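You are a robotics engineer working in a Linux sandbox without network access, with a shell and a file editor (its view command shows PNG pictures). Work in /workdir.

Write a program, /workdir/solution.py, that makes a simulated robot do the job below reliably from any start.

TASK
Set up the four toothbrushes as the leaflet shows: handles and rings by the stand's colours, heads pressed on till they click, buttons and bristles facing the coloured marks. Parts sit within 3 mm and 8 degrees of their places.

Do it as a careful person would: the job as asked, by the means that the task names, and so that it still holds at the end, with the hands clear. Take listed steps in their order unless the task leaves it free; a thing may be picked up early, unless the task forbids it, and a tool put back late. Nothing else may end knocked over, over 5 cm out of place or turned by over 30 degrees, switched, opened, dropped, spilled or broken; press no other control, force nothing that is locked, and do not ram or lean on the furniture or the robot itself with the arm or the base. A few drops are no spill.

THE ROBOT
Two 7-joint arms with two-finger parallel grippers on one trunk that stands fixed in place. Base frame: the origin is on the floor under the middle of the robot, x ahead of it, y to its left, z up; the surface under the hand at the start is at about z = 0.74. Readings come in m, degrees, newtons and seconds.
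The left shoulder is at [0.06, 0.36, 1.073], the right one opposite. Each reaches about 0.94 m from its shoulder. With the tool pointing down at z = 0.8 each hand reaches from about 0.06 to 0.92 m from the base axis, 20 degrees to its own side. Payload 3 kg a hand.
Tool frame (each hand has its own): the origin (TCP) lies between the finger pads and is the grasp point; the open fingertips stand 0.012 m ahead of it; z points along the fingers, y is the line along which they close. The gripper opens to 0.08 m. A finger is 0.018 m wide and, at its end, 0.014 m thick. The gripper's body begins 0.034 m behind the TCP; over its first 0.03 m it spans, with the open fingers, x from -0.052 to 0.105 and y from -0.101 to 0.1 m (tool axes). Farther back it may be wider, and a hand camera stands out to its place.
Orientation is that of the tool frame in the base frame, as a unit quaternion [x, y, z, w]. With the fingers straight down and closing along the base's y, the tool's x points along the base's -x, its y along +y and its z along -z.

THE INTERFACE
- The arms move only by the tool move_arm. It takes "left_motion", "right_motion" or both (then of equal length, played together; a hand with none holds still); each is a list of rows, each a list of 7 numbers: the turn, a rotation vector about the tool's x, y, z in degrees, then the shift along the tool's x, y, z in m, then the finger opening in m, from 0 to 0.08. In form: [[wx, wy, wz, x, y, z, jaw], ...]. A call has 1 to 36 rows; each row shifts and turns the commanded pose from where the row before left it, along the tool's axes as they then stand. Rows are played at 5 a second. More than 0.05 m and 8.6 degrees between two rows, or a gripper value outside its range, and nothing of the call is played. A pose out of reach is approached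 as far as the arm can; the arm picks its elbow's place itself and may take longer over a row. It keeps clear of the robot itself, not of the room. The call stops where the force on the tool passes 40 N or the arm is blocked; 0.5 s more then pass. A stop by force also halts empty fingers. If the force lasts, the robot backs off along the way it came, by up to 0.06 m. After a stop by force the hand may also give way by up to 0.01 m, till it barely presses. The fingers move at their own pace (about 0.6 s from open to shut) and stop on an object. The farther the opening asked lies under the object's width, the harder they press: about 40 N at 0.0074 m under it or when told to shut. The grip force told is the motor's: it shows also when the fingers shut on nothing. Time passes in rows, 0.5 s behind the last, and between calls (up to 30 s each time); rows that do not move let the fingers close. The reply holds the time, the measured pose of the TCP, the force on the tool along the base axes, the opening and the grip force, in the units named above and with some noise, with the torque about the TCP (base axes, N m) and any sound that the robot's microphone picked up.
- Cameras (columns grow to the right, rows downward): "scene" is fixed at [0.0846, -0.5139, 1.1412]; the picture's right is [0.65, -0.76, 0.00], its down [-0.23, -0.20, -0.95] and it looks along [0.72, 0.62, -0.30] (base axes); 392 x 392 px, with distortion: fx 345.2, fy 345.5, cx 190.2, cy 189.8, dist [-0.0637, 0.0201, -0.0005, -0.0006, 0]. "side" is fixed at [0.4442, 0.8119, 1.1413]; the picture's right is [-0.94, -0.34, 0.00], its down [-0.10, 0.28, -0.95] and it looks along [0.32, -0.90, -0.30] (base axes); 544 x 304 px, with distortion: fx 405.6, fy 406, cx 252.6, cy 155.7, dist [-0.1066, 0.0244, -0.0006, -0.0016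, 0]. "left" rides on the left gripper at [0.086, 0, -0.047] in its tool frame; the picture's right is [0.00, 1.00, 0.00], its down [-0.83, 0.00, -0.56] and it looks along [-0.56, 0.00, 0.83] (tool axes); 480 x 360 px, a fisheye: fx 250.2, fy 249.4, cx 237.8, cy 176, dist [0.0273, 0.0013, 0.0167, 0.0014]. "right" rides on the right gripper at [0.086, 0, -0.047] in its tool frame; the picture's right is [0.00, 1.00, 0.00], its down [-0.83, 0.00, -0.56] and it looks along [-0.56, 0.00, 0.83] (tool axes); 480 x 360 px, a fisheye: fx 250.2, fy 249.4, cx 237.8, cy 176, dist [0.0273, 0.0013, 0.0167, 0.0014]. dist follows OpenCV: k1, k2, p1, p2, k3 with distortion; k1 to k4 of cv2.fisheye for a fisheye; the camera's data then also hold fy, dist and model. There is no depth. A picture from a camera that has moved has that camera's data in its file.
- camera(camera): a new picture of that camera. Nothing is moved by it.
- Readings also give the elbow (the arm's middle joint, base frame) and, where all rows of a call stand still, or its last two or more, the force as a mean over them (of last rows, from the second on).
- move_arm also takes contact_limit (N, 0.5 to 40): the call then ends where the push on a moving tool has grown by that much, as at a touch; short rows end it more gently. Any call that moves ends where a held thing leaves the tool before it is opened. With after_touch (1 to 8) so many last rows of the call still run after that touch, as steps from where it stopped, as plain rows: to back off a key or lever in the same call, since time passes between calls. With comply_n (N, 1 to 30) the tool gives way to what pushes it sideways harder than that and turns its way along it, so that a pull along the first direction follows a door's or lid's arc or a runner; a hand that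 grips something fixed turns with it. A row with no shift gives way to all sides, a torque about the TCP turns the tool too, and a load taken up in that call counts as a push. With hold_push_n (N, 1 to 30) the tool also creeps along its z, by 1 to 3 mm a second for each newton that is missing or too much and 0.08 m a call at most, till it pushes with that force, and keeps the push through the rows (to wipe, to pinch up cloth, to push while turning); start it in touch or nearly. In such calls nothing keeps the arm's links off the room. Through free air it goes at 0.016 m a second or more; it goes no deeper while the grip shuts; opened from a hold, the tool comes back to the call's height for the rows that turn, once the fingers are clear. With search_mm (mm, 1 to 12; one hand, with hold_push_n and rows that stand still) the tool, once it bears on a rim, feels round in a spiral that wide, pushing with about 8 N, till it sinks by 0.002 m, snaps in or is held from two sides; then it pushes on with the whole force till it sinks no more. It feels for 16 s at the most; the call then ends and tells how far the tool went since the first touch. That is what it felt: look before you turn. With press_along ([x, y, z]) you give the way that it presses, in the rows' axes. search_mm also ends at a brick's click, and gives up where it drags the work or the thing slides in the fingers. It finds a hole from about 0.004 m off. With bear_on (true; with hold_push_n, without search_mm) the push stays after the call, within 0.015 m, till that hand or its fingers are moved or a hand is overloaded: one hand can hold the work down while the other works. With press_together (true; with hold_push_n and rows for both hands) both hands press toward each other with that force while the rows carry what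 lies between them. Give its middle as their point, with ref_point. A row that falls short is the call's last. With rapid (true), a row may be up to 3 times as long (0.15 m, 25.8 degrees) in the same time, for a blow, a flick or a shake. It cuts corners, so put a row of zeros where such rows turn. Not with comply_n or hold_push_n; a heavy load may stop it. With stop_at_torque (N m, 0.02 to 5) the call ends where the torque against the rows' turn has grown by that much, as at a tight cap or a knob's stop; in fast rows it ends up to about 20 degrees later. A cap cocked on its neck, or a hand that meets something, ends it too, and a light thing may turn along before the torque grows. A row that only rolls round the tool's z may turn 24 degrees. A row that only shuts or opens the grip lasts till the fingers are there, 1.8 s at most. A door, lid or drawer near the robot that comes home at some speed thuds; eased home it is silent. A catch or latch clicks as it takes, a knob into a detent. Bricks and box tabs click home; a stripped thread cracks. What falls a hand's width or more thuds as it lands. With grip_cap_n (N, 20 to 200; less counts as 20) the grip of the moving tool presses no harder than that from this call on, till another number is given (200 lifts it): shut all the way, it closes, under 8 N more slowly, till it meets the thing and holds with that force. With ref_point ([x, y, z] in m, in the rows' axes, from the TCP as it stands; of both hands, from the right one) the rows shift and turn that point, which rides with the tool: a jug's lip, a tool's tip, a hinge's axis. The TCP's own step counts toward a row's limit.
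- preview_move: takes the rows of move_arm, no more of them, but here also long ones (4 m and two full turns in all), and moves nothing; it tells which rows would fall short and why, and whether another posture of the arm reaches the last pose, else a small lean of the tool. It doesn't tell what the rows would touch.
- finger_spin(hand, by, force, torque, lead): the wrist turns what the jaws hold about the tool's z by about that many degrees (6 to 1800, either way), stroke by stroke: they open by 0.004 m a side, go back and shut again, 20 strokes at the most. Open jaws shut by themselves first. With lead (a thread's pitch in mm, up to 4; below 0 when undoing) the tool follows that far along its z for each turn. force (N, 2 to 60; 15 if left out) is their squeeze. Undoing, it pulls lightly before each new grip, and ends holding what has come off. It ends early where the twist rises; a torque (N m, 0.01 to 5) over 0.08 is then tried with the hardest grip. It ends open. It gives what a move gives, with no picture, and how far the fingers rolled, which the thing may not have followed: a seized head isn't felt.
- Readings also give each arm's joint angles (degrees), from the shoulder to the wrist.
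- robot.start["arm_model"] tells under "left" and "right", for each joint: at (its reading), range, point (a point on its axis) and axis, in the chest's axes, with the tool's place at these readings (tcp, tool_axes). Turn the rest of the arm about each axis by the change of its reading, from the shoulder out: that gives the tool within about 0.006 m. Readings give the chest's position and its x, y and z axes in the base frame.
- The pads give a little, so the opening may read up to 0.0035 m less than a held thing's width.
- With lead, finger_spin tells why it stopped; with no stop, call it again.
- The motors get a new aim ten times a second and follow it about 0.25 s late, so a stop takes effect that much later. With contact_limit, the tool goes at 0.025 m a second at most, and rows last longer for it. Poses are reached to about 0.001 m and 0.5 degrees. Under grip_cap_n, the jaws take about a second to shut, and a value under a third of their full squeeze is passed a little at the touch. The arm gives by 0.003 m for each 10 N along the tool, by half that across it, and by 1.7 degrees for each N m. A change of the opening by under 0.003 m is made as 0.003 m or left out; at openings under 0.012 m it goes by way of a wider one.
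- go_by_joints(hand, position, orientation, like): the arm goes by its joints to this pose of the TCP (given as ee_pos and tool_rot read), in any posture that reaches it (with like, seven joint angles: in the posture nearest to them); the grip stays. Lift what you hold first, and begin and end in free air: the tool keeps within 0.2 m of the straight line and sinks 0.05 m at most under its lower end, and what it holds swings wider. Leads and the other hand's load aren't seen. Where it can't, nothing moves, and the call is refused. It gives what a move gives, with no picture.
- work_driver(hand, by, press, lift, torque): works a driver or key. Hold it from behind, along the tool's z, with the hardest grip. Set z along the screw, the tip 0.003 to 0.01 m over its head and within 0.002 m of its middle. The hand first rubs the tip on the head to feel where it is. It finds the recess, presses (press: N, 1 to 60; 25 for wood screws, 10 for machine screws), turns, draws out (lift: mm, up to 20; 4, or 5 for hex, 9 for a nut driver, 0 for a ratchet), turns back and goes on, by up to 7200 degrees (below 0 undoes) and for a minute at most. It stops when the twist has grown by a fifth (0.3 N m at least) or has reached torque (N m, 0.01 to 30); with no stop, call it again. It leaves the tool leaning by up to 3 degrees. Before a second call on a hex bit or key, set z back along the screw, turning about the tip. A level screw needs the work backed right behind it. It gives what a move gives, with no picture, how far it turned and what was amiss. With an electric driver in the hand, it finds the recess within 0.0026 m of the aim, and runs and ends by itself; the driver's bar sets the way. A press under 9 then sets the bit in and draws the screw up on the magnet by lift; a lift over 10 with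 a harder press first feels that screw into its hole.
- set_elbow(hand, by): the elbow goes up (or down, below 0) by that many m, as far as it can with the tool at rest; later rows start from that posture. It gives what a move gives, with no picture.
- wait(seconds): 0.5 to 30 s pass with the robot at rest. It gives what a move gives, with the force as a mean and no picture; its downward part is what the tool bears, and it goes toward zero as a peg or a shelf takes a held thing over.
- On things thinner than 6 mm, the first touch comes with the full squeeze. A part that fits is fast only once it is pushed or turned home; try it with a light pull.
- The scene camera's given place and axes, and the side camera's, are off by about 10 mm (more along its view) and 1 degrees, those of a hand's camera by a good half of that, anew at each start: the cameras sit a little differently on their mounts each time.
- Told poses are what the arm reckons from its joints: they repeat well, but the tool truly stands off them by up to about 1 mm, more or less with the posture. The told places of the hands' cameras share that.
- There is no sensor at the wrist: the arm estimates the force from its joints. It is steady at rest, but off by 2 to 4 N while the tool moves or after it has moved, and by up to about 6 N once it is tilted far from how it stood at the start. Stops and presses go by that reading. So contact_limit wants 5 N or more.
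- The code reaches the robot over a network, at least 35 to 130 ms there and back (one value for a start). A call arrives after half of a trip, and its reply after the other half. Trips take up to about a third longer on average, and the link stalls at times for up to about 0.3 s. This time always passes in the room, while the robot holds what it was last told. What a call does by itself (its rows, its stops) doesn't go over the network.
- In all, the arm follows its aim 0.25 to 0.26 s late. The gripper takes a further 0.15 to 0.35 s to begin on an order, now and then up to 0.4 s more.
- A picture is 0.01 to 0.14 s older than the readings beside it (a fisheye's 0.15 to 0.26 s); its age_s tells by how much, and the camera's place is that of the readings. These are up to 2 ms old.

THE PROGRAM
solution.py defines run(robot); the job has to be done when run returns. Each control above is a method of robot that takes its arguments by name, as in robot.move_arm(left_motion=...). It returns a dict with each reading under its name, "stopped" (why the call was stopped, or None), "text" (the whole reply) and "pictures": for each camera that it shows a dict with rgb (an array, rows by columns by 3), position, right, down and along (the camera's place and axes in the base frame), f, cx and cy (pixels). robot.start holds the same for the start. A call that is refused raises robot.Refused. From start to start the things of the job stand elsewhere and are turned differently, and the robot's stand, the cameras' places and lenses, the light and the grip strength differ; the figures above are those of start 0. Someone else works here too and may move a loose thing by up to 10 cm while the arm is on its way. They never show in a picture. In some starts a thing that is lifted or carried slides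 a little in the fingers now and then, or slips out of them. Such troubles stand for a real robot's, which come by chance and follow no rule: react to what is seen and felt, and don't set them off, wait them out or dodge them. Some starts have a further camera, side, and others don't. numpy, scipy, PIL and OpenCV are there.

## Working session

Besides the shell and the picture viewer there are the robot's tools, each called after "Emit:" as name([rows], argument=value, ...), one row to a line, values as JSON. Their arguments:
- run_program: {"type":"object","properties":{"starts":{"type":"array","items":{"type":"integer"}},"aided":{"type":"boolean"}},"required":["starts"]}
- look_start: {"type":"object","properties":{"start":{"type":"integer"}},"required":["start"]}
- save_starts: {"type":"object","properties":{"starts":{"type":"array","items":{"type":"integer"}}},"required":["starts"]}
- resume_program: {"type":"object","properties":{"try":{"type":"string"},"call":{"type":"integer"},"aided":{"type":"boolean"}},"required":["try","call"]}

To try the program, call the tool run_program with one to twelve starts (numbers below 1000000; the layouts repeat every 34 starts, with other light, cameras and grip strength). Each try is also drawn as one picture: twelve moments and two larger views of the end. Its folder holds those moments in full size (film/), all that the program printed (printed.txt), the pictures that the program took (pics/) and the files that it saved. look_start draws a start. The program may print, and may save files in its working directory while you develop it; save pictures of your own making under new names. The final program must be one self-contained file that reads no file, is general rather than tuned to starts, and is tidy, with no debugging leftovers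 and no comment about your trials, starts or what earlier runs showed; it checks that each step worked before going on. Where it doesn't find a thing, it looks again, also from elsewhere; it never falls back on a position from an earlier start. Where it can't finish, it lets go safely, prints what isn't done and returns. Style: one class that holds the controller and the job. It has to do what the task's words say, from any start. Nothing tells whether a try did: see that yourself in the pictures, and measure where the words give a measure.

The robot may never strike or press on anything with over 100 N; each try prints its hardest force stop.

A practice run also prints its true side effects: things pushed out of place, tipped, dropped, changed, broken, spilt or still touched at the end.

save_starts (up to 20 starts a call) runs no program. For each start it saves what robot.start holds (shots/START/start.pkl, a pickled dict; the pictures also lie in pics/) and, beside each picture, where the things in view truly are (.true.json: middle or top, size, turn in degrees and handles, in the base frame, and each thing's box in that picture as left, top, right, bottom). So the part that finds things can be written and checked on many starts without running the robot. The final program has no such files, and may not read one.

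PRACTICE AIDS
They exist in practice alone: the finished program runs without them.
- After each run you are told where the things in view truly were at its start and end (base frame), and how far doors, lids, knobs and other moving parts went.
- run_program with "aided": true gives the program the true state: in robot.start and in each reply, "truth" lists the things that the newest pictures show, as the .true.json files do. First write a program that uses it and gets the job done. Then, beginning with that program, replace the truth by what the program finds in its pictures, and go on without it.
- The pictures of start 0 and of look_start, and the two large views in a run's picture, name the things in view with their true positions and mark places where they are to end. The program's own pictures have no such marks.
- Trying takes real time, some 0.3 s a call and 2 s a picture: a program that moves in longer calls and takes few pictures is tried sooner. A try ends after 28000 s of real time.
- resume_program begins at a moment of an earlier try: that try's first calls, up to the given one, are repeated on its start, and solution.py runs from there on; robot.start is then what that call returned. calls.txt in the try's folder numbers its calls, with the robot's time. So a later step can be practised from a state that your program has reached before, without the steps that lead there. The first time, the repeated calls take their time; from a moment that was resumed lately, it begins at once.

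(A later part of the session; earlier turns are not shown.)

```bash
cd /workdir && sed -n 420,860p solution.py
```

```text
    shift = (before - after)[best] / np.minimum((before - 2 * middle + after)[best], -1e-6)
    clear = peaks[best] ** 2 / (peaks[best] ** 2 + sample(view.faint, pixels) ** 2)
    return steps[best[1]] + np.clip(shift / 4, -0.25, 0.25), clear


def fit_model(sights, model, origin, axes, freedom, pivot=None, floor=0.0):
    """Moves a model until its edges lie on those in the pictures; gives None if too little of it shows.

    sights are pairs of a view and its mask. Each row of freedom is a likely motion (a shift, then a
    rotation vector about the pivot).
    """
    pivot = origin if pivot is None else pivot
    freedom, random = np.array(freedom, float), np.random.default_rng(0)
    amount, pose = np.zeros(len(freedom)), (origin, axes)
    for stage, reach in enumerate((None, None, 2.5, 2, 1.5, 1.5)):
        seen = []
        for view, mask in sights:
            points, pixels, normals, weights = seen_edges(view, mask, model, *pose, floor)
            if len(points):
                motions = freedom[:, None, :3] + np.cross(freedom[:, None, 3:], points - pivot)
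                seen.append((view, pixels, normals, weights, (project(view, points + motions / 50) - pixels) * 50))
        total = sum(s[3].sum() for s in seen)
        if total < 10:
            return None
        if reach is None:
            trials = random.normal(size=(1200, len(freedom))) * random.uniform(0, 1.6 / 4 ** stage, (1200, 1))
            scores = -0.008 * ((amount + trials) ** 2).sum(1)
            for view, pixels, normals, weights, flow in seen:
                blurred = cv2.GaussianBlur(view.grain, (0, 0), 1 - stage / 2)
                grain = sample(blurred, pixels + np.tensordot(trials, flow, 1))
                x, y = normals.T
                scores += (grain[..., 0] * (x * x - y * y) + grain[..., 1] * 2 * x * y) @ weights / total
            amount = amount + trials[scores.argmax()]
        else:
            slopes = np.concatenate([(flow * normals).sum(2).T for _, _, normals, _, flow in seen])
            offsets, clear = np.concatenate([edge_offsets(*s[:3], reach) for s in seen], 1)
            weights, change = np.concatenate([s[3] for s in seen]) * clear, np.zeros(len(freedom))
            for _ in range(4):
                trust = weights / (1 + ((offsets - slopes @ change) / 0.6) ** 2)
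                change = np.linalg.solve(slopes.T * trust @ slopes + np.eye(len(freedom)),
                                         slopes.T @ (trust * offsets) - amount)
            amount = amount + change
        shift, turn = np.split(amount @ freedom, 2)
        turn = Rotation.from_rotvec(turn).as_matrix()
        pose = pivot + shift + turn @ (origin - pivot), turn @ axes
    return Record(origin=pose[0], axes=pose[1], support=weights @ (np.abs(offsets) < 1) / total, extent=total)


def freedoms(shift=(0, 0, 0), turn=(0, 0, 0), axes=np.eye(3)):
    """Likely shifts (m) along and turns (degrees) about three axes, as fit_model takes them."""
    rows = np.r_[shift, np.radians(turn)][:, None] * np.kron(np.eye(2), axes.T)
    return rows[rows.any(1)]


def covers(slab, spots):
    """Whether spots lie over a box."""
    if slab is None:
        return np.zeros(spots.shape[:-1], bool)
    return (np.abs((spots - slab.top) @ slab.axes)[..., :2] < slab.size[:2] / 2).all(-1)


def share(sights, paint, points):
    """How much of a paint the views show at each point; near views count for more."""
    total, seen = np.zeros((2, *points.shape[:-1]), np.float32)
    for view, mask in sights:
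        pixels, weight = project(view, points), (0.2 / ((points - eye(view)) ** 2).sum(-1)) ** 1.5
        total += weight * sample(view.paints[paint] * mask, pixels)
        seen += weight * sample(mask, pixels)
    return total / (seen + 0.3)


def layer(sights, paint, heights):
    """How much of a paint the views show over each spot of the table's grid, at these heights."""
    return np.mean([share(sights, paint, GRID + np.multiply.outer(height, UP)) for height in heights], 0)


def peaks(shares, size, count):
    """The grid cells in the middle of the strongest patches of about this size."""
    shares = cv2.GaussianBlur(shares, (0, 0), size / CELL) - 0.5 * cv2.GaussianBlur(shares, (0, 0), 2.5 * size / CELL)
    cells = np.argwhere((shares == cv2.dilate(shares, np.ones((7, 7)))) & (shares > 0.03))
    return [tuple(cell) for cell in cells[np.argsort(-shares[tuple(cells.T)])[:count]]]


def fit_stand(sights, stand, doubt):
    """Measures the stand anew from a pose that is off by about `doubt`; gives None if it is not there."""
    freedom = freedoms((doubt, doubt, doubt / 2), (0, 0, 250 * doubt))
    fit = fit_model(sights, stand_edges, stand.top, stand.axes, freedom)
    if fit is None or fit.support < 0.6:
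        return None
    marks = fit.origin + np.array([[MARK_X, place, 0] for place in STAND_PLACES]) @ fit.axes.T
    shown = np.array([share(sights, colour, marks) for colour in stand.colours])
    if shown.sum() > 2 * shown.trace() + 0.5:
        return None
    return Record(top=np.r_[fit.origin[:2], stand.top[2]], axes=fit.axes, size=STAND_SIZE, colours=stand.colours,
                  support=fit.support)


def find_stand(sights):
    """Finds the stand by its row of four marks, in the view that shows it best."""
    height, stands = TABLE + STAND_SIZE[2], []
    for sight in sights:
        marks = [(colour, GRID[cell] + height * UP) for colour in COLOURS
                 for cell in peaks(layer([sight], colour, [height]), 0.008, 6)]
        for (_, first), (_, last) in permutations(marks, 2):
            if abs(np.linalg.norm(last - first) - np.ptp(STAND_PLACES)) > 0.02:
                continue
            colours = [next((colour for colour, spot in marks if np.linalg.norm(spot - place) < 0.008), None)
                       for place in np.linspace(first, last, 4)]
            if set(colours) == set(COLOURS):
                axes = yawed(heading(last - first) - 90)
                fit = fit_model([sight], stand_edges, (first + last) / 2 - MARK_X * axes[:, 0], axes,
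                                freedoms((.004, .004, .01), (1, 1, 1)))
                if fit and fit.support > 0.65:
                    stands.append(Record(top=np.r_[fit.origin[:2], height], axes=yawed(heading(fit.axes[:, 0])),
                                         size=STAND_SIZE, colours=colours, support=fit.support))
    return max(stands, key=lambda stand: stand.support, default=None)


def find_board(sights):
    """Finds the wooden board that holds the rings and the heads."""
    height = TABLE + BOARD_SIZE[2]
    wood = cv2.morphologyEx((layer(sights, "wood", [height]) > 0.4).astype(np.uint8), cv2.MORPH_CLOSE, np.ones((5, 5)))
    for outline in sorted(cv2.findContours(wood, cv2.RETR_EXTERNAL, cv2.CHAIN_APPROX_SIMPLE)[0],
                          key=cv2.contourArea, reverse=True)[:3]:
        middle, size, angle = cv2.minAreaRect(GRID[outline[:, 0, 1], outline[:, 0, 0], :2].astype(np.float32) * 1000)
        if np.abs(np.sort(size) / 1000 - BOARD_SIZE[:2]).max() < 0.025:
            top, axes = np.r_[np.array(middle) / 1000, height], yawed(angle + 90 * (size[0] > size[1]))
            fit = fit_model(sights, partial(slab_edges, BOARD_SIZE, corner=0.005), top, axes,
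                            freedoms((.004, .004, 0), (0, 0, 2)))
            if fit and fit.support > 0.4:
                top, axes = fit.origin, fit.axes
            return Record(top=top, axes=axes, size=BOARD_SIZE)
    return None


def find_leaflet(sights):
    """Finds the leaning leaflet by its light foot on the dark table."""
    light, guesses = layer(sights, "light", [TABLE]), []
    patch = np.moveaxis(np.mgrid[-85:86, -85:86], 0, -1) * CELL
    for turn in range(-40, 41, 2):
        behind, aside = np.moveaxis(patch @ yawed(turn)[:2, :2], -1, 0)
        beyond = np.abs(aside) - LEAFLET_SIZE[1] / 2
        inside = (np.abs(behind - 0.01) < 0.01) & (beyond < 0)
        around = (np.abs(behind) < 0.02) & (beyond < 0.03) & ~inside
        match = cv2.filter2D(light, -1, inside / inside.sum() - around / around.sum())
        guesses.append((match.max(), turn, GRID.reshape(-1, 3)[match.argmax()] + TABLE * UP))
    for _, turn, foot in sorted(guesses, reverse=True)[:4]:
        fit = fit_model(sights, leaflet_edges, foot, yawed(turn), freedoms((.004, .008, 0), (0, 0, 1.5)))
        if fit and fit.support > 0.5:
            axes = fit.axes @ Rotation.from_euler("y", LEAFLET_LEAN - 90, degrees=True).as_matrix()
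            return Record(top=fit.origin + axes[:, 0] * LEAFLET_SIZE[0] / 2, axes=axes, size=LEAFLET_SIZE)
    return None


def settle(part, sights, spot, ground, props):
    """Poses near a spot in which a fallen part covers its paints, the best first.

    Both of its halves have to rest, on the ground or on the balls in props.
    """
    is_head, random = part.kind == "head", np.random.default_rng(0)
    middle = KINDS[part.kind].length / 2 * UP
    balls = part_balls(part.kind, -middle, np.eye(3))
    half, props = (len(balls) + 1) // 2, props[np.linalg.norm(props[:, :3] - spot, axis=1) < 2 * middle[2] + 0.02]
    cores = [(paint, core - middle, 1) for paint, core in ((paint_of(part), part_core(part.kind, "painted")),
                                                           ("white", part_core(part.kind, "white"))) if len(core)]
    anchors = [core[:, 2].mean() for _, core, _ in cores[:1 + is_head]]
    cores += [("white", np.array([-1.15 * middle, 1.15 * middle]), -0.5)] * is_head
    means = np.array([[*(spot - yawed(turn)[:, 0] * anchor * np.sin(np.radians(lean)))[:2], turn, lean, 0]
                      for turn, lean, anchor in product(range(0, 360, 30), (90, 65), anchors)])
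    spreads, rows = np.tile([.008, .008, 15, 10, 120 * is_head], (len(means), 1)), np.arange(len(means))[:, None]
    for _ in range(7):
        trials = means[:, None] + spreads[:, None] * random.normal(size=(len(means), 70, 5))
        axes = Rotation.from_euler("ZYZ", trials[..., 2:].reshape(-1, 3), degrees=True).as_matrix()
        middles = trials[..., :3].reshape(-1, 1, 3) * [1, 1, 0]
        offsets = balls[:, :3] @ axes.transpose(0, 2, 1)
        air = offsets[..., 2] - balls[:, 3] - ground(middles + offsets)
        middles[:, 0, 2] = -air.min(1)
        air += middles[..., 2]
        for prop in props:
            air = np.minimum(air, np.abs(np.linalg.norm(middles + offsets - prop[:3], axis=2) - prop[3] - balls[:, 3]))
        scores = sum(weight * share(sights, paint, middles + core @ axes.transpose(0, 2, 1)).mean(1)
                     for paint, core, weight in cores) - 40 * (air[:, :half].min(1) + air[:, -half:].min(1))
        best = np.argsort(-scores.reshape(len(means), -1))[:, :10]
        means, spreads = trials[rows, best].mean(1), 0.7 * trials[rows, best].std(1) + 0.3 * spreads
    poses = []
    for i in sorted(best[:, 0] + rows[:, 0] * trials.shape[1], key=lambda i: -scores[i]):
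        if all(axes[i][:, 2] @ other[:, 2] < 0.99 for _, other in poses):
            poses.append((middles[i, 0] - axes[i] @ middle, axes[i]))
    return poses


def find_button(sights, foot):
    """The heading of an upright handle's button, a pale spot in its skin, and how clearly it shows."""
    headings = np.arange(0, 360, 3)
    outward = np.c_[np.cos(np.radians(headings)), np.sin(np.radians(headings)), np.zeros(len(headings))]
    middles = foot + BUTTON_HEIGHT * UP + BUTTON_X * outward
    spread = circle(BUTTON_RADIUS, 0, 8)
    spread = spread[:, :1] * np.cross(UP, outward)[:, None] + spread[:, 1:2] * UP
    total, seen = np.zeros((2, len(headings)))
    for view, mask in sights:
        ray = eye(view) - middles
        weight = np.clip((unit(ray) * outward).sum(1) - 0.15, 0, 1) * (0.3 / np.linalg.norm(ray, axis=1)) ** 2
        weight *= sample(mask, project(view, middles))
        spot = sample(view.pale, project(view, middles[:, None] + 0.7 * spread)).mean(1)
        skin = sample(view.pale, project(view, middles[:, None] + np.array([[-.013], [.013]]) * UP)).max(1)
        total, seen = total + weight * (spot - skin), seen + weight
    contrast = total / (seen + 0.15)
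    return headings[contrast.argmax()], contrast.max()


class ToothbrushJob:
    def __init__(self, robot):
        self.robot = robot
        self.mishaps = (Trouble, robot.Refused, ValueError)
        self.now = robot.start
        self.arms = {hand: self.arm_model(hand) for hand in HANDS}
        self.jaw = {hand: 0.08 for hand in HANDS}
        self.mount = {hand: np.zeros(6) for hand in HANDS}
        self.parked = set()
        self.calibrated = set()
        self.inspected = set()
        self.held = None
        self.stand = None
        self.board = None
        self.leaflet = None
        self.parts = [Record(kind=kind, colour=colour, foot=None, axes=np.eye(3), near=None, clicked=False, setbacks=0)
                      for kind in KINDS for colour in COLOURS]
        self.concern = None
        self.stranded = None
        self.reaches = {}
        self.random = np.random.default_rng(0)

    # ------------------------------------------------------------------ kinematics

    def arm_model(self, hand):
        start = self.robot.start
        model = start["arm_model"][hand]
        chest, axes = np.array(start["chest position"]), np.array(start["chest axes"])
        joint_axes = unit(np.array(model["axis"]) @ axes)
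        return Record(at=np.radians(model["at"]), limits=np.radians(model["range"]), axes=joint_axes,
                      points=np.array(model["point"]) @ axes + chest,
                      skews=np.cross(np.eye(3), joint_axes[:, None]),
                      tcp=np.array(model["tcp"]) @ axes + chest,
                      tool=Rotation.from_matrix((np.array(model["tool_axes"]) @ axes).T).as_matrix(),
                      side=1 if hand == "left" else -1)

    def forward(self, hand, q):
        """The tool's pose and the joints' points and axes for each row of joint angles."""
        arm = self.arms[hand]
        turn, shift = np.tile(np.eye(3), (len(q), 1, 1)), np.zeros((len(q), 3))
        points, axes = np.zeros((2, len(q), 7, 3))
        for i, skew in enumerate(arm.skews):
            points[:, i], axes[:, i] = turn @ arm.points[i] + shift, turn @ arm.axes[i]
            angle = (q[:, i] - arm.at[i])[:, None, None]
            turn = turn @ (np.eye(3) + np.sin(angle) * skew + (1 - np.cos(angle)) * (skew @ skew))
            shift = points[:, i] - turn @ arm.points[i]
        return Record(p=turn @ arm.tcp + shift, R=turn @ arm.tool, points=points, axes=axes)

    def inverse(self, hand, p, R, near=None):
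        """Joint angles for each pose, with the elbow up or near a given posture, and which ones reach."""
        arm = self.arms[hand]
        p = np.atleast_2d(p)
        R = np.broadcast_to(R, (len(p), 3, 3))
        low, high = arm.limits[:, 0] + 0.1, arm.limits[:, 1] - 0.1
        low[3] = np.radians(29)
        if near is None:
            bearing = heading(p - arm.points[0])
            rest = np.tile([0.0, 30, 0, 90, 0, 30, 0], (len(p), 1))
            rest[:, 0] = -arm.side * bearing
            rest[:, 6] = (arm.side * (heading(R[:, :, 1]) - 90 - bearing) + 290) % 360 - 290
            rest = np.radians(rest)
        else:
            rest = np.tile(near, (len(p), 1))
        q = np.clip(rest, low, high)
        pull = np.array([.1, .1, .5, .1, 1, .1, .1])
        for stiffness in np.geomspace(3e-3, 2e-6, 24):
            at = self.forward(hand, q)
            twist = Rotation.from_matrix(R @ at.R.transpose(0, 2, 1)).as_rotvec()
            error = np.c_[p - at.p, 0.3 * twist]
            jacobian = np.concatenate([np.cross(at.axes, at.p[:, None] - at.points), 0.3 * at.axes], 2)
            slope = (jacobian @ error[..., None])[..., 0] + stiffness * pull * (rest - q)
            stuck = ((q <= low) & (slope < 0)) | ((q >= high) & (slope > 0))
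            damping = (2 * stiffness * pull + 1e-4 + 1e3 * stuck)[:, None] * np.eye(7)
            step = np.linalg.solve(jacobian @ jacobian.transpose(0, 2, 1) + damping, slope[..., None])[..., 0]
            q = np.clip(q + step / np.maximum(1, np.abs(step).max(1, keepdims=True) / 0.35), low, high)
        return q, np.linalg.norm(error, axis=1) < 4e-4

    def pose(self, hand):
        return np.array(self.now[hand + "_ee_pos"]), Rotation.from_quat(self.now[hand + "_tool_rot"]).as_matrix()

    def joints(self, hand):
        return np.radians(self.now[hand + "_joint angles"])

    # ------------------------------------------------------------------ clearance

    def pegs(self):
        """The points on the board's pegs at which a ring can rest."""
        return self.board.top + PEGS @ self.board.axes.T if self.board else np.zeros((0, 3))

    def ground(self, spots):
        return TABLE + STAND_SIZE[2] * covers(self.stand, spots) + BOARD_SIZE[2] * covers(self.board, spots)

    def obstacles(self, leave_out=(), only_parts=False):
        """Balls that fill all that is known to stand on the table."""
        balls = [part_balls(part.kind, part.foot, part.axes) for part in self.parts
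                 if part.foot is not None and not any(part is other for other in leave_out)]
        if not only_parts:
            balls += [slab_balls(slab, radius) for slab, radius in
                      ((self.stand, .012), (self.board, .012), (self.leaflet, .022)) if slab]
            balls += [[[*peg + rise * UP, 0.0055]] for peg in self.pegs() for rise in (-0.004, 0.004)]
        return np.concatenate(balls + [np.zeros((0, 4))])

    @staticmethod
    def gaps(at, opening, balls, load=None):
        """For each posture, the smallest gap between the balls and the arm with its load."""
        if not len(balls):
            return np.ones(len(at.p))
        local = (balls[:, :3] - at.p[:, None]) @ at.R
        gap = np.ones(local.shape[:2])
        for ball in [] if load is None else load:
            gap = np.minimum(gap, np.linalg.norm(local - ball[:3], axis=2) - ball[3])
        for boxes, spread in ((BODY_BOXES, 0), (FINGER_BOXES, np.reshape(opening, (-1, 1)) / 2)):
            local[..., 1] = np.abs(local[..., 1]) - spread
            for box in boxes:
                gap = np.minimum(gap, np.linalg.norm(local - np.clip(local, box[:, 0], box[:, 1]), axis=2))
        wrist, across, along = at.points[:, 5], at.axes[:, 5], at.R[:, :, 2]
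        for a, b, radius in ((at.p - .17 * along, at.p - .25 * along, .05), (at.points[:, 3], wrist, .065),
                             (wrist - .07 * across, wrist + .07 * across, .06)):
            link, offset = (b - a)[:, None], balls[:, :3] - a[:, None]
            way = np.clip((offset * link).sum(2) / (link * link).sum(2), 0, 1)
            gap = np.minimum(gap, np.linalg.norm(offset - way[..., None] * link, axis=2) - radius)
        return (gap - balls[:, 3]).min(1)

    def headroom(self, at, opening, load=None):
        """For each posture, how high the arm and its load stay over the ground."""
        finger = FINGER_CORNERS + np.reshape(opening, (-1, 1, 1)) * [0, 0.5, 0]
        corners = at.p[:, None] + np.concatenate([local @ at.R.transpose(0, 2, 1)
                                                  for local in (finger, finger * [1, -1, 1], BODY_CORNERS)], 1)
        room = (corners[..., 2] - self.ground(corners)).min(1)
        if load is not None:
            room = np.minimum(room, at.p[:, 2] + (at.R[:, 2] @ load[:, :3].T - load[:, 3]).min(1) - TABLE)
        return np.minimum(room, at.points[:, 5, 2] - .06 - .07 * np.abs(at.axes[:, 5, 2]) - TABLE)

    def clearance(self, hand, q):
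        """For each posture, the room around the arm and what it holds."""
        held = self.held if self.held and self.held.hand == hand else None
        load = part_balls(held.part.kind, held.foot, held.axes) if held else None
        at, opening = self.forward(hand, q), self.now[hand + "_width"]
        balls = self.obstacles([held.part] if held else [])
        return np.minimum(self.gaps(at, opening, balls, load), self.headroom(at, opening, load))

    # ------------------------------------------------------------------ motion

    def play(self, hand, rows, **options):
        for i in range(0, len(rows), 36):
            self.now = self.robot.move_arm(**{hand + "_motion": rows[i:i + 36]}, **options)
            if self.held and self.held.part.kind == "head" and "snap" in self.now["text"]:
                self.held.part.clicked = True
            if self.now["stopped"]:
                break
        return self.now["stopped"]

    def slide(self, hand, p, R=None, step=0.025, **options):
        """Moves the tool along a straight line; returns why it stopped early, if it did."""
        start, axes = self.pose(hand)
        twist = np.zeros(3) if R is None else Rotation.from_matrix(axes.T @ R).as_rotvec()
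        count = int(max(1, np.ceil(np.linalg.norm(p - start) / step), np.ceil(np.linalg.norm(twist) / 0.1)))
        rows = []
        for _ in range(count):
            rows.append([*np.degrees(twist / count).tolist(), *((p - start) @ axes / count).tolist(), self.jaw[hand]])
            axes = axes @ Rotation.from_rotvec(twist / count).as_matrix()
        return self.play(hand, rows, **options)

    def glide(self, hand, p, R=None, step=0.025):
        """Slides through free air."""
        self.slide(hand, p, R, step)
        self.check_arrival()

    def check_arrival(self):
        if self.held:
            self.check_hold()
        if self.now["stopped"]:
            raise Trouble("the arm was stopped on its way")

    def set_jaw(self, hand, opening):
        self.jaw[hand] = opening
        self.play(hand, [[0, 0, 0, 0, 0, 0, opening]])

    def stations(self, hand, p, R, near):
        """Poses above and behind a pose that the tool reaches from it along a free straight line."""
        inward = unit((self.arms[hand].points[0] - p) * [1, 1, 0])
        offsets = np.array([rise * UP + back * inward for rise in (0, .03, .06, .1, .14, .19, .25, .32)
                            for back in (0, .04, .1)])
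        q, reached = self.inverse(hand, p + offsets, R, near)
        needed = min(0.012, self.clearance(hand, q[:1])[0] - 0.001)
        return [Record(p=p + offset, R=R, q=end, cost=np.linalg.norm(offset))
                for offset, end, ok in zip(offsets, q, reached)
                if ok and self.clearance(hand, np.linspace(q[0], end, 7)).min() >= needed]

    def travel(self, hand, p, R):
        """Takes the tool to a pose by a way that passes clear of everything on the table."""
        self.park("right" if hand == "left" else "left")
        self.swing(hand, p, R)
        self.parked.discard(hand)

    def free_way(self, hand, starts, ends):
        """The nearest pair of stations between which the joints can turn with nothing in the way."""
        for a, b in sorted(product(starts, ends), key=lambda way: way[0].cost + way[1].cost):
            if self.clearance(hand, np.linspace(a.q, b.q, 24)).min() > 0.022:
                return a, b
        return None

    def swing(self, hand, p, R):
        goal, reached = self.inverse(hand, p, R)
        if not reached[0] or self.clearance(hand, goal)[0] < 0.008:
            raise NoWay("a pose is out of reach")
        ends, side = self.stations(hand, p, R, goal[0]), self.arms[hand].side
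        for _ in range(6):
            starts = self.stations(hand, *self.pose(hand), self.joints(hand))
            way = self.free_way(hand, starts, ends)
            direct = way is not None
            if not direct:
                detours = [self.stations(hand, np.array([.56, side * y, 1.14]), tool_axes(side * azimuth, 25), None)[:1]
                           for y, azimuth in product((.1, .35), (-20, 20))]
                way = self.free_way(hand, starts, [via[0] for via in detours if self.free_way(hand, via, ends)])
            if way is None:
                break
            start, end = way
            if start.cost > 0:
                self.glide(hand, start.p)
                continue
            try:
                self.now = self.robot.go_by_joints(hand=hand, position=end.p.tolist(), like=np.degrees(end.q).tolist(),
                                                   orientation=Rotation.from_matrix(end.R).as_quat().tolist())
            except self.robot.Refused:
                ends = [other for other in ends if other.cost > end.cost + 0.03]
                continue
            self.check_arrival()
            if direct:
                if end.cost > 0:
                    self.glide(hand, p, R)
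```

```bash
cd /workdir && sed -n 860,1290p solution.py
```

```text
                    self.glide(hand, p, R)
                return
        raise NoWay("there is no free way")

    def park(self, hand):
        if hand not in self.parked:
            side = self.arms[hand].side
            self.swing(hand, np.array([0.52, 0.5 * side, 1.12]), tool_axes(15 * side, 20))
            self.parked.add(hand)

    # ------------------------------------------------------------------ planning

    def postures(self, hand, p, R):
        """The arm at each of these poses, and the strain on it, which is infinite where it cannot come down there."""
        q, reached = self.inverse(hand, p, R)
        above, reached_above = self.inverse(hand, p + 0.06 * UP, R)
        bend, wrist = np.degrees(np.minimum(q, above)[:, [3, 5]].T)
        bearing = heading(p - self.arms[hand].points[0])
        strain = ((np.maximum(0, 50 - bend) / 16) ** 2 + (np.maximum(0, 5 - wrist) / 20) ** 2
                  + (bearing / 50) ** 2 + q[:, 2] ** 2 / 2 + q[:, 4] ** 2)
        smooth = np.abs(above - q).max(1) < 0.6
        return self.forward(hand, q), np.where(reached & reached_above & smooth, strain, np.inf)

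    def reach(self, kind, foot):
        """Postures and their costs for each hand, grasp and azimuth at an upright part's place."""
        key = (kind, *np.round(foot / 0.003))
        if key not in self.reaches:
            shape, tables = KINDS[kind], []
            tilt, height, extra = np.repeat(shape.grasps, len(AZIMUTHS), 0).T
            azimuth = np.tile(AZIMUTHS, len(shape.grasps))
            for hand in HANDS:
                at, strain = self.postures(hand, foot + height[:, None] * UP, tool_axes(azimuth, tilt))
                cost = strain + ((azimuth - heading(foot - self.arms[hand].points[0])) / 60) ** 2 + extra
                tables.append(Record(at=at, cost=np.where(self.headroom(at, shape.opening) > 0.0005, cost, np.inf)))
            self.reaches[key] = tables
        return self.reaches[key]

    def grasp_gaps(self, kind, foot, balls):
        balls = balls[np.linalg.norm(balls[:, :2] - foot[:2], axis=1) < 0.4]
        return np.concatenate([self.gaps(table.at, KINDS[kind].opening, balls) for table in self.reach(kind, foot)])

    def grasp_costs(self, part, foot, gaps):
        """Costs by hand and grasp (rows) and by azimuth (columns)."""
        cost = np.concatenate([table.cost for table in self.reach(part.kind, foot)])
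        return (cost + self.crowding(part, gaps)).reshape(-1, len(AZIMUTHS))

    def crowding(self, part, gaps):
        """The cost of narrow gaps. After setbacks it is shuffled, so that another grasp gets its turn."""
        shuffle = self.random.uniform(0, 0.4 * max(0, part.setbacks - 2), len(gaps))
        return np.where(gaps > 0.0015, 3 * np.maximum(0, 1 - gaps / 0.012) ** 2 + shuffle, np.inf)

    def spare_places(self, part):
        """Free spots in front of and beside the stand where a part can be set down, the handiest first."""
        balls = self.obstacles([part])
        spots = [(self.stand.top + self.stand.axes @ [x, y, 0]) * [1, 1, 0] + TABLE * UP
                 for x in (0.04, 0.1, 0.15) for y in np.arange(-0.42, 0.43, 0.06)]
        spots = [spot for spot in spots if np.linalg.norm(balls[:, :2] - spot[:2], axis=1).min() > 0.055]
        if self.stranded and self.stranded.foot is not None:
            spots = [spot for spot in spots if np.linalg.norm(spot - self.stranded.foot) > 0.18]
        return sorted(spots, key=lambda spot: abs(spot[1]) + abs(spot[0] - 0.7))[:10]

    @staticmethod
    def route(costs, turn, round_part, turns_in_seat):
        """The cheapest chain of regrasps from the first place to the last that turns a part by `turn` steps.

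        Gives its cost and its first link: the next place, the hand-and-grasp row and both azimuth columns.
        """
        last, columns = len(costs) - 1, np.arange(len(AZIMUTHS))
        swing = columns - columns[:, None]
        change = swing % TURNS
        pairs = {(a, b): costs[a][:, :, None] + costs[b][:, None] + REGRASP_COST + 0.01 * abs(swing)
                 for a in range(last + turns_in_seat) for b in range(last + 1)
                 if a == b or b == last or (a == 0 and a < last)}
        rest = (np.arange(TURNS)[:, None] - np.arange(TURNS)) % TURNS
        links = {}
        for key, pair in pairs.items():
            links[key] = np.full(TURNS, np.inf)
            np.minimum.at(links[key], change.ravel(), pair.min(0).ravel())
        to_go = np.full((last + 1, TURNS), np.inf)
        to_go[last, slice(None) if round_part else 0] = 0
        for _ in range(3):
            for (a, b), link in links.items():
                to_go[a] = np.minimum(to_go[a], (link + to_go[b][rest]).min(1))
        totals = {b: pair + to_go[b][(turn - change) % TURNS] for (a, b), pair in pairs.items() if a == 0}
        best = min(totals, key=lambda b: totals[b].min())
        return totals[best].min(), best, *np.unravel_index(totals[best].argmin(), totals[best].shape)

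    def plan(self, parts):
        """The first move of the cheapest order in which these upright parts can be brought to their seats."""
        if not parts:
            return None
        kind, facing = parts[0].kind, heading(self.stand.axes[:, 0])
        seats = [self.seat(part) for part in parts]
        now = [part_balls(kind, part.foot, part.axes) for part in parts]
        later = [part_balls(kind, seat, self.stand.axes) for seat in seats]
        places, gaps = [], []
        for part, seat in zip(parts, seats):
            spots = [part.foot] if self.is_seated(part) else [part.foot, *self.spare_places(part)[:3], seat]
            fixed = self.obstacles([*parts, *self.brush(part)])
            places.append(spots)
            gaps.append([[self.grasp_gaps(kind, spot, balls) for balls in [*now, *later, fixed]] for spot in spots])

        @lru_cache(None)
        def best(done):
            options = []
            for i in set(range(len(parts))) - done:
                present = [j + len(parts) * (j in done) for j in range(len(parts)) if j != i] + [-1]
                costs = [self.grasp_costs(parts[i], spot, np.min([gap[j] for j in present], 0))
                         for spot, gap in zip(places[i], gaps[i])]
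                turn = wrap(facing - heading(parts[i].axes[:, 0]))
                cost, *link = self.route(costs, round(turn / AZIMUTH_STEP), kind == "ring",
                                         kind == "handle" or len(costs) == 1)
                total = min(cost, 100 - 10 * len(done)) + best(done | {i})[0]
                options.append((total + 1e3 * (np.isinf(cost) and not done), cost, i, turn, link))
            return min(options, default=(0,))

        total, cost, i, turn, (place, row, first, second) = best(frozenset())
        if np.isinf(cost):
            return None
        grasps = KINDS[kind].grasps
        tilt, height, _ = grasps[row % len(grasps)]
        spare = wrap(turn - AZIMUTHS[second] + AZIMUTHS[first])
        spare = spare if abs(spare) <= AZIMUTH_STEP / 2 and kind != "ring" else 0
        turn = AZIMUTHS[second] - AZIMUTHS[first] + spare
        goal = Record(foot=places[i][place], axes=yawed(heading(parts[i].axes[:, 0]) + turn),
                      is_seat=place == len(places[i]) - 1, in_place=place == 0)
        return Record(part=parts[i], hand=HANDS[row // len(grasps)], height=height, offset=np.zeros(3),
                      R=tool_axes(AZIMUTHS[first] - spare / 2, tilt), opening=KINDS[kind].opening, goal=goal)

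    def grasp_point(self, part, height, offset, R):
        """Where the TCP goes to take a part, with the fingertips kept off the ground."""
        p = part.foot + np.multiply.outer(height, part.axes[:, 2]) + offset
        p[..., 2] = np.maximum(p[..., 2], self.ground(p) + tip_drop(R) + 0.001)
        return p

    @staticmethod
    def hold_of(move, p, R):
        """How a part comes to sit between fingers that shut on it at this pose."""
        part = move.part
        middle, axes = (part.foot + move.height * part.axes[:, 2] - p) @ R * [1, 0, 1], R.T @ part.axes
        turn = unit(np.cross(axes[:, 2], axes[:, 2] * [1, 0, 1])) * np.arcsin(abs(axes[1, 2]))
        axes = Rotation.from_rotvec(turn).as_matrix() @ axes
        if part.kind == "ring" and axes[2, 2] > 0.1 * axes[0, 2]:
            axes = axes * [1, -1, -1]
        return Record(hand=move.hand, part=part, foot=middle - move.height * axes[:, 2], axes=axes,
                      opening=move.opening)

    def odd_grasps(self, part, balls, movable=()):
        """Moves that take a fallen or hemmed-in part in any way that there is room for, the cheapest first.

        Each lists the movable parts that are in its way.
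        """
        shape, upright, along = KINDS[part.kind], is_upright(part), part.axes[:, 2]
        skews, shifts = ((0,), (0, -.005, .005)) if part.kind == "ring" else ((0, -25, 25, -50, 50), (0,))
        turns = np.arange(0, 360, 15) if upright else np.add.outer((0, 180), skews).ravel()
        height, turn, tilt, shift = np.transpose(list(product(shape.holds, turns, ODD_TILTS, shifts)))
        R = tool_axes(heading(along) + turn, tilt)
        offset = shift[:, None] * np.cross(UP, R[:, :, 1])
        p, middle = self.grasp_point(part, height, offset, R), part.foot + height[:, None] * along
        skew = np.arcsin(np.abs(R[:, :, 1] @ along))
        radius = np.interp(height - 0.009, *np.transpose(shape.profile))
        opening = np.minimum(2 * radius / np.cos(skew) + 0.022 * np.tan(skew) + 0.012, 0.08)
        squared = unit(along - R[:, :, 1] * (R[:, :, 1] @ along)[:, None])
        swung = middle + (np.linspace(0, shape.length, 4)[:, None] - height)[..., None] * squared
        swing_gap = (np.linalg.norm(swung[:, :, None] - balls[:, :3], axis=3) - balls[:, 3]).min((0, 2))
        sound = ((p[:, 2] - tip_drop(R) < middle[:, 2]) & (p[:, 2] + R[:, 2] @ CAMERA_PLACE > part.foot[2])
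                 & ((skew < 0.2) | (swing_gap > shape.width * 0.6)))
        balls = np.r_[balls, part_balls(part.kind, part.foot, part.axes)]
        balls = balls[np.linalg.norm(balls[:, :2] - part.foot[:2], axis=1) < 0.45]
        moves = []
        for hand in HANDS:
            at, cost = self.postures(hand, p, R)
            hits = np.array([self.gaps(at, opening, part_balls(other.kind, other.foot, other.axes)) < 0.005
                             for other in movable], bool).reshape(-1, len(p))
            cost += self.crowding(part, self.gaps(at, opening, balls)) + 3 * skew + 100 * np.abs(shift)
            cost += 8 * hits.sum(0) + 10 * np.abs(height - (0.75 if upright else 0.4) * shape.length)
            free = sound & np.isfinite(cost) & (self.headroom(at, opening) > 0.0005)
            moves += [Record(part=part, hand=hand, height=height[i], offset=offset[i], p=p[i], R=R[i], goal=None,
                             opening=opening[i], cost=cost[i], hindrances=list(compress(movable, hits[:, i])))
                      for i in np.flatnonzero(free)]
        return sorted(moves, key=lambda move: move.cost)

    def resting_places(self, held, balls, lying):
        """Goals on free spots where a part that is held like this can be stood or laid, the cheapest first.

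        A ring that is let go at a slant falls flat by itself.
        """
        part, shape, spots = held.part, KINDS[held.part.kind], self.spare_places(held.part)
        slant = np.degrees(np.arctan2(held.axes[0, 2], -held.axes[2, 2]))
        tilt = slant - np.copysign(90, slant) if lying else np.clip(slant, -30, 45) if part.kind == "ring" else slant
        if not spots or abs(tilt) > 80 or (not lying and abs(slant - tilt) > 52):
            return []
        R = tool_axes(np.tile(np.arange(0, 360, 15), len(spots)), tilt)
        axes, (heights, radii) = R @ held.axes, np.transpose(shape.profile)
        foot = np.repeat(spots, 24, 0) - axes[:, :, 2] * [1, 1, 0] * shape.length * 0.55
        foot[:, 2] -= (heights * axes[0, 2, 2] - radii * np.hypot(*axes[0, :2, 2])).min()
        lack = max(0, TABLE + 0.001 + tip_drop(R[0]) - (foot - R @ held.foot)[0, 2])
        if lack > 0.001 and not lying and part.kind != "ring":
            return []
        foot[:, 2] += lack
        at, cost = self.postures(held.hand, foot - R @ held.foot, R)
        free = np.flatnonzero(np.isfinite(cost) & (self.headroom(at, held.opening) > 0.0005))
        at = Record(**{name: values[free] for name, values in vars(at).items()})
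        gaps = self.gaps(at, held.opening, balls, part_balls(part.kind, held.foot, held.axes))
        cost = cost[free] + 3 * np.maximum(0, 1 - gaps / 0.05) ** 2 + 4 * np.abs(foot[free, 1])
        if part.kind == "head" and not lying:
            cost += np.abs(wrap(heading(axes[free, :, 0]) - heading(self.stand.axes[:, 0]))) / 60
            cost += 2 * (held.axes[:, 2] @ unit(CAMERA_PLACE) > 0.95)
        return [Record(foot=foot[free[i]], axes=axes[free[i]], is_seat=False, in_place=False, cost=cost[i])
                for i in np.argsort(cost) if gaps[i] > 0.012]

    def righting(self, moves, balls, known):
        """Of these moves, the best one after which the part can be stood up; `known` keeps what was worked out."""
        best, lowest = None, np.inf
        for move in moves:
            if move.cost > lowest - 1:
                break
            held = self.hold_of(move, move.p, move.R)
            key = move.hand, move.height, *np.round(held.axes[::2, 2] * 20)
            if key not in known:
                known[key] = min((goal.cost for goal in self.resting_places(held, balls, False)), default=np.inf)
            if move.cost + known[key] < lowest:
                best, lowest = move, move.cost + known[key]
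        return best

    def rescue(self, part):
        """A move that takes a fallen or hemmed-in part away, if possible so that it can be stood up."""
        balls = self.obstacles([part, *self.riders(part)])
        moves = self.odd_grasps(part, balls)
        return self.righting(moves, balls, {}) or next(iter(moves), None)

    def clearing(self, part):
        """A move that takes away one of the fewest things that keep the hands from a part."""
        movable = [other for other in self.parts if other is not part and other.foot is not None
                   and (other.kind == "handle" or not self.is_seated(other))
                   and all(rider.kind == "ring" for rider in self.riders(other))]
        balls = self.obstacles([part, *movable, *chain(*map(self.riders, movable))])
        for move in self.odd_grasps(part, balls, movable)[:6]:
            aside = next(filter(None, map(self.rescue, move.hindrances)), None)
            if aside:
                self.stranded = part
                return aside
        return None

    def ways_down(self, held):
        """Goals for a held part: standing if that can be done, else lying so that it can be stood up next."""
        balls, known = self.obstacles([held.part]), {}
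        yield from self.resting_places(held, balls, False)[:4]
        goals = self.resting_places(held, balls, True)
        for goal in goals[:60]:
            laid = Record(**{**vars(held.part), "foot": goal.foot, "axes": goal.axes})
            move = self.righting(self.odd_grasps(laid, balls), balls, known)
            if move and move.cost < 5:
                yield goal
        yield from goals[:2]

    def brush(self, part):
        """The parts that are already seated where this one belongs."""
        return [other for other in self.parts if other.colour == part.colour and self.is_seated(other)]

    def riders(self, part):
        """The parts that go along with this one when it is lifted."""
        return [other for other in self.brush(part) if part.kind == "handle" and other is not part]

    def handle(self, colour):
        return next(part for part in self.parts if part.kind == "handle" and part.colour == colour)

    def seat(self, part):
        """Where the middle of a part's foot belongs."""
        if part.kind == "handle":
            y = STAND_PLACES[self.stand.colours.index(part.colour)]
            return self.stand.top + self.stand.axes @ [WELL_X, y, -WELL_DEPTH]
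        handle = self.handle(part.colour)
        return handle.foot + handle.axes[:, 2] * KINDS[part.kind].seat

    def is_seated(self, part):
        if part.foot is None or self.handle(part.colour).foot is None:
            return False
        offset = part.foot - self.seat(part)
        return is_upright(part) and np.linalg.norm(offset[:2]) < 0.004 and abs(offset[2]) < 0.014

    # ------------------------------------------------------------------ looking

    def look(self, hand):
        self.now = self.robot.wait(seconds=0.5)
        picture = self.robot.camera(camera=hand)["pictures"][hand]
        return make_view(picture, self.now[hand + "_ee_pos"], self.now[hand + "_width"], self.mount[hand])

    def tour(self, hand, poses, count=None):
        """Takes pictures from the first `count` of these poses that the hand can get to."""
        views = []
        for p, R in poses:
            try:
                self.travel(hand, p, R)
            except NoWay:
                continue
            views.append(self.look(hand))
            if len(views) == count:
                break
        return views

    def look_at(self, hand, target, stances, count=None):
        turns = [(distance, tool_axes(self.arms[hand].side * azimuth, tilt)) for distance, azimuth, tilt in stances]
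        poses = [(target - R @ (CAMERA_PLACE + distance * CAMERA_AXES[2]), R) for distance, R in turns]
        return self.tour(hand, poses, count)

    def look_closely(self, spot, stances, count=2):
        """Pictures of a spot, by the nearer hand if it gets there."""
        near, far = HANDS if spot[1] > 0 else HANDS[::-1]
        return self.look_at(near, spot, stances, count) or self.look_at(far, spot, stances, count)

    def sights(self, views, leave_out=(), subject=np.zeros((0, 4))):
        """Pairs the views with masks that leave out the known parts, or those of them that may hide a subject."""
        balls = self.obstacles(leave_out, only_parts=True)
        return [(view, open_sight(view, balls, subject)) for view in views]

    def fit_part(self, part, views, foot, axes, freedom, pivot=None):
        """Fits a part to the views, starting from a pose; its score tells how well edges and paint agree."""
        shape = KINDS[part.kind]
        on_brush = self.handle(part.colour).foot is not None and np.linalg.norm(foot - self.seat(part)) < 0.015
        company = [other for other in self.brush(part) if other is not part and on_brush]
        kinds, middle = [other.kind for other in company], foot + axes[:, 2] * shape.length / 2
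        views = showing_well(views, middle, shape.sight)
        sights = self.sights(views, [part, *company], part_balls(part.kind, foot, axes))
        floor = self.ground(foot) - 0.002 if part.kind == "handle" and axes[2, 2] > 0.9 else 0
        fit = fit_model(sights, partial(part_edges, part.kind, kinds), foot, axes, freedom,
                        middle if pivot is None else pivot, floor)
        if fit is None:
            return NO_FIT
        painted, seen = 0, 4
        if part.kind == "head" and not is_upright(fit):
            painted += 3 * share(sights, "white", fit.origin + part_core("head", "white") @ fit.axes.T).mean()
        for view, mask in sights:
            skin = part_skin(part.kind, kinds, (eye(view) - fit.origin) @ fit.axes)
            pixels = project(view, fit.origin + skin @ fit.axes.T)
            painted += sample(view.paints[paint_of(part)] * mask, pixels).sum()
            seen += sample(mask, pixels).sum()
        return Record(foot=fit.origin, axes=fit.axes, sights=sights, support=fit.support,
                      score=fit.support * min(1, 4 * painted / seen))

    def spots(self, part, views, fallen):
        """Where the middle of a standing or fallen part's paint may be, to judge by the colours in the views."""
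        shape, sights, rest = KINDS[part.kind], self.sights(views, [part]), self.ground(GRID)
        if part.kind == "handle" and not fallen:
            rest = rest - WELL_DEPTH * covers(self.stand, GRID)
        heights = [shape.profile[0][1]] if fallen else shape.paint_heights
        size = shape.length / 7 if fallen and part.kind != "ring" else max(shape.width / 3, 0.004)
        shares = layer(sights, paint_of(part), [rest + height for height in heights])
        if part.kind == "head" and fallen:
            margin = Record(top=self.stand.top, axes=self.stand.axes, size=STAND_SIZE + 0.01)
            shares += layer(sights, "white", [rest + heights[0]]) * ~covers(margin, GRID)
        cells = peaks(shares * ~covers(self.leaflet, GRID + TABLE * UP), size, 4)
        spots = [GRID[cell] + (rest[cell] + np.mean(heights)) * UP for cell in cells]
        return [spot for spot in spots
                if part.kind != "ring" or np.all(np.linalg.norm((self.pegs() - spot)[:, :2], axis=1) > 0.011)]

    def likely_poses(self, part):
        """Where a part was last and where it belongs; for a ring also the board's pegs."""
        poses, handle = [] if part.foot is None else [(part.foot, part.axes)], self.handle(part.colour)
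        if part.kind == "handle":
            return poses or [(self.seat(part), self.stand.axes)]
        if handle.foot is not None and is_upright(handle):
            poses += [(self.seat(part) + proud * UP, self.stand.axes) for proud in (0, .006, .011)]
        return poses + [(peg, np.eye(3)) for peg in self.pegs() if part.kind == "ring" and not self.is_seated(part)]

    def standing_poses(self, part, views):
        """Upright poses that put a part's paint on the spots where the views show it."""
        middle = [.006 * (part.kind == "head"), 0, np.mean(KINDS[part.kind].paint_heights)]
        for spot, turn in product(self.spots(part, views, False), range(0, 360, 30 if part.kind == "head" else 360)):
            yield spot - yawed(turn) @ middle, yawed(turn)
        for offset in (-.013, -.006, .006, .013) if part.kind == "ring" else ():
            y = STAND_PLACES[self.stand.colours.index(part.colour)] + offset
            yield self.stand.top + self.stand.axes @ [MARK_X, y, 0], np.eye(3)

    def fallen_poses(self, part, views):
        for spot in self.spots(part, views, True):
            sights = self.sights(showing_well(views, spot, KINDS[part.kind].sight), [part])
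            if sights:
                poses = settle(part, sights, spot, self.ground, self.obstacles([part]))
                yield from poses[:4]
                if part.kind == "head":
                    yield from ((foot, axes @ yawed(roll)) for foot, axes in poses[:2] for roll in range(60, 360, 60))

    def locate(self, part, views):
        """Finds a part in the views, wherever it stands or lies; tells whether it did."""
        choices = [self.likely_poses(part), self.standing_poses(part, views), self.fallen_poses(part, views)]
        others = [other.foot for other in self.parts if other is not part and other.kind == part.kind
                  and other.foot is not None]
        part.near = part.near if part.foot is None else part.foot
        part.foot, best = None, NO_FIT
        for poses, handicap in zip(choices[:1] if part.clicked else choices, (0, 0, 0.05)):
            fits = [self.fit_part(part, views, foot, axes, 2 * self.play_of(part, foot, axes)) for foot, axes in poses
                    if all(np.linalg.norm(foot - other) > 0.012 for other in others)]
            fit = max(fits, key=lambda fit: fit.score, default=NO_FIT)
            if fit.score > 0.3:
                fit = self.fit_part(part, views, fit.foot, fit.axes, 0.7 * self.play_of(part, fit.foot, fit.axes))
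            if fit.score - handicap > best.score:
                best = fit
            if best.score > 0.6:
                break
        if best.score < 0.45:
            return False
        if part.kind == "handle" and is_upright(best):
            facing = self.button_heading(part, best)
            if facing is None:
                part.near = best.foot
                return False
            best.axes = yawed(facing)
            best.foot[2] = self.ground(best.foot) - WELL_DEPTH * covers(self.stand, best.foot)
        elif is_upright(best):
            best.foot[2] = max(best.foot[2], self.ground(best.foot))
        part.foot, part.axes = best.foot, best.axes
        return True

    def button_heading(self, part, fit):
        """Where an upright handle's button faces, or None if no view shows it well."""
        facing, contrast = find_button(fit.sights, fit.foot)
        if contrast < 0.15:
            return None
        for _ in range(2):
            turns, weights, axes = [], [], yawed(facing)
            button = fit.foot + axes @ [BUTTON_X, 0, BUTTON_HEIGHT]
            for view, mask in fit.sights:
                ray = (eye(view) - button) @ axes
                if abs(heading(ray)) < 56 and sample(mask, project(view, button[None]))[0] > 0.99:
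                    own = self.fit_part(part, [view], fit.foot, axes, freedoms((.002, .002, 0), (0, 0, 10)))
                    if own.support > 0.4:
                        turns.append(wrap(heading(own.axes[:, 0]) - facing))
                        weights.append((ray[0] / (ray @ ray)) ** 2)
            if sum(weights) < 1:
                return None
```

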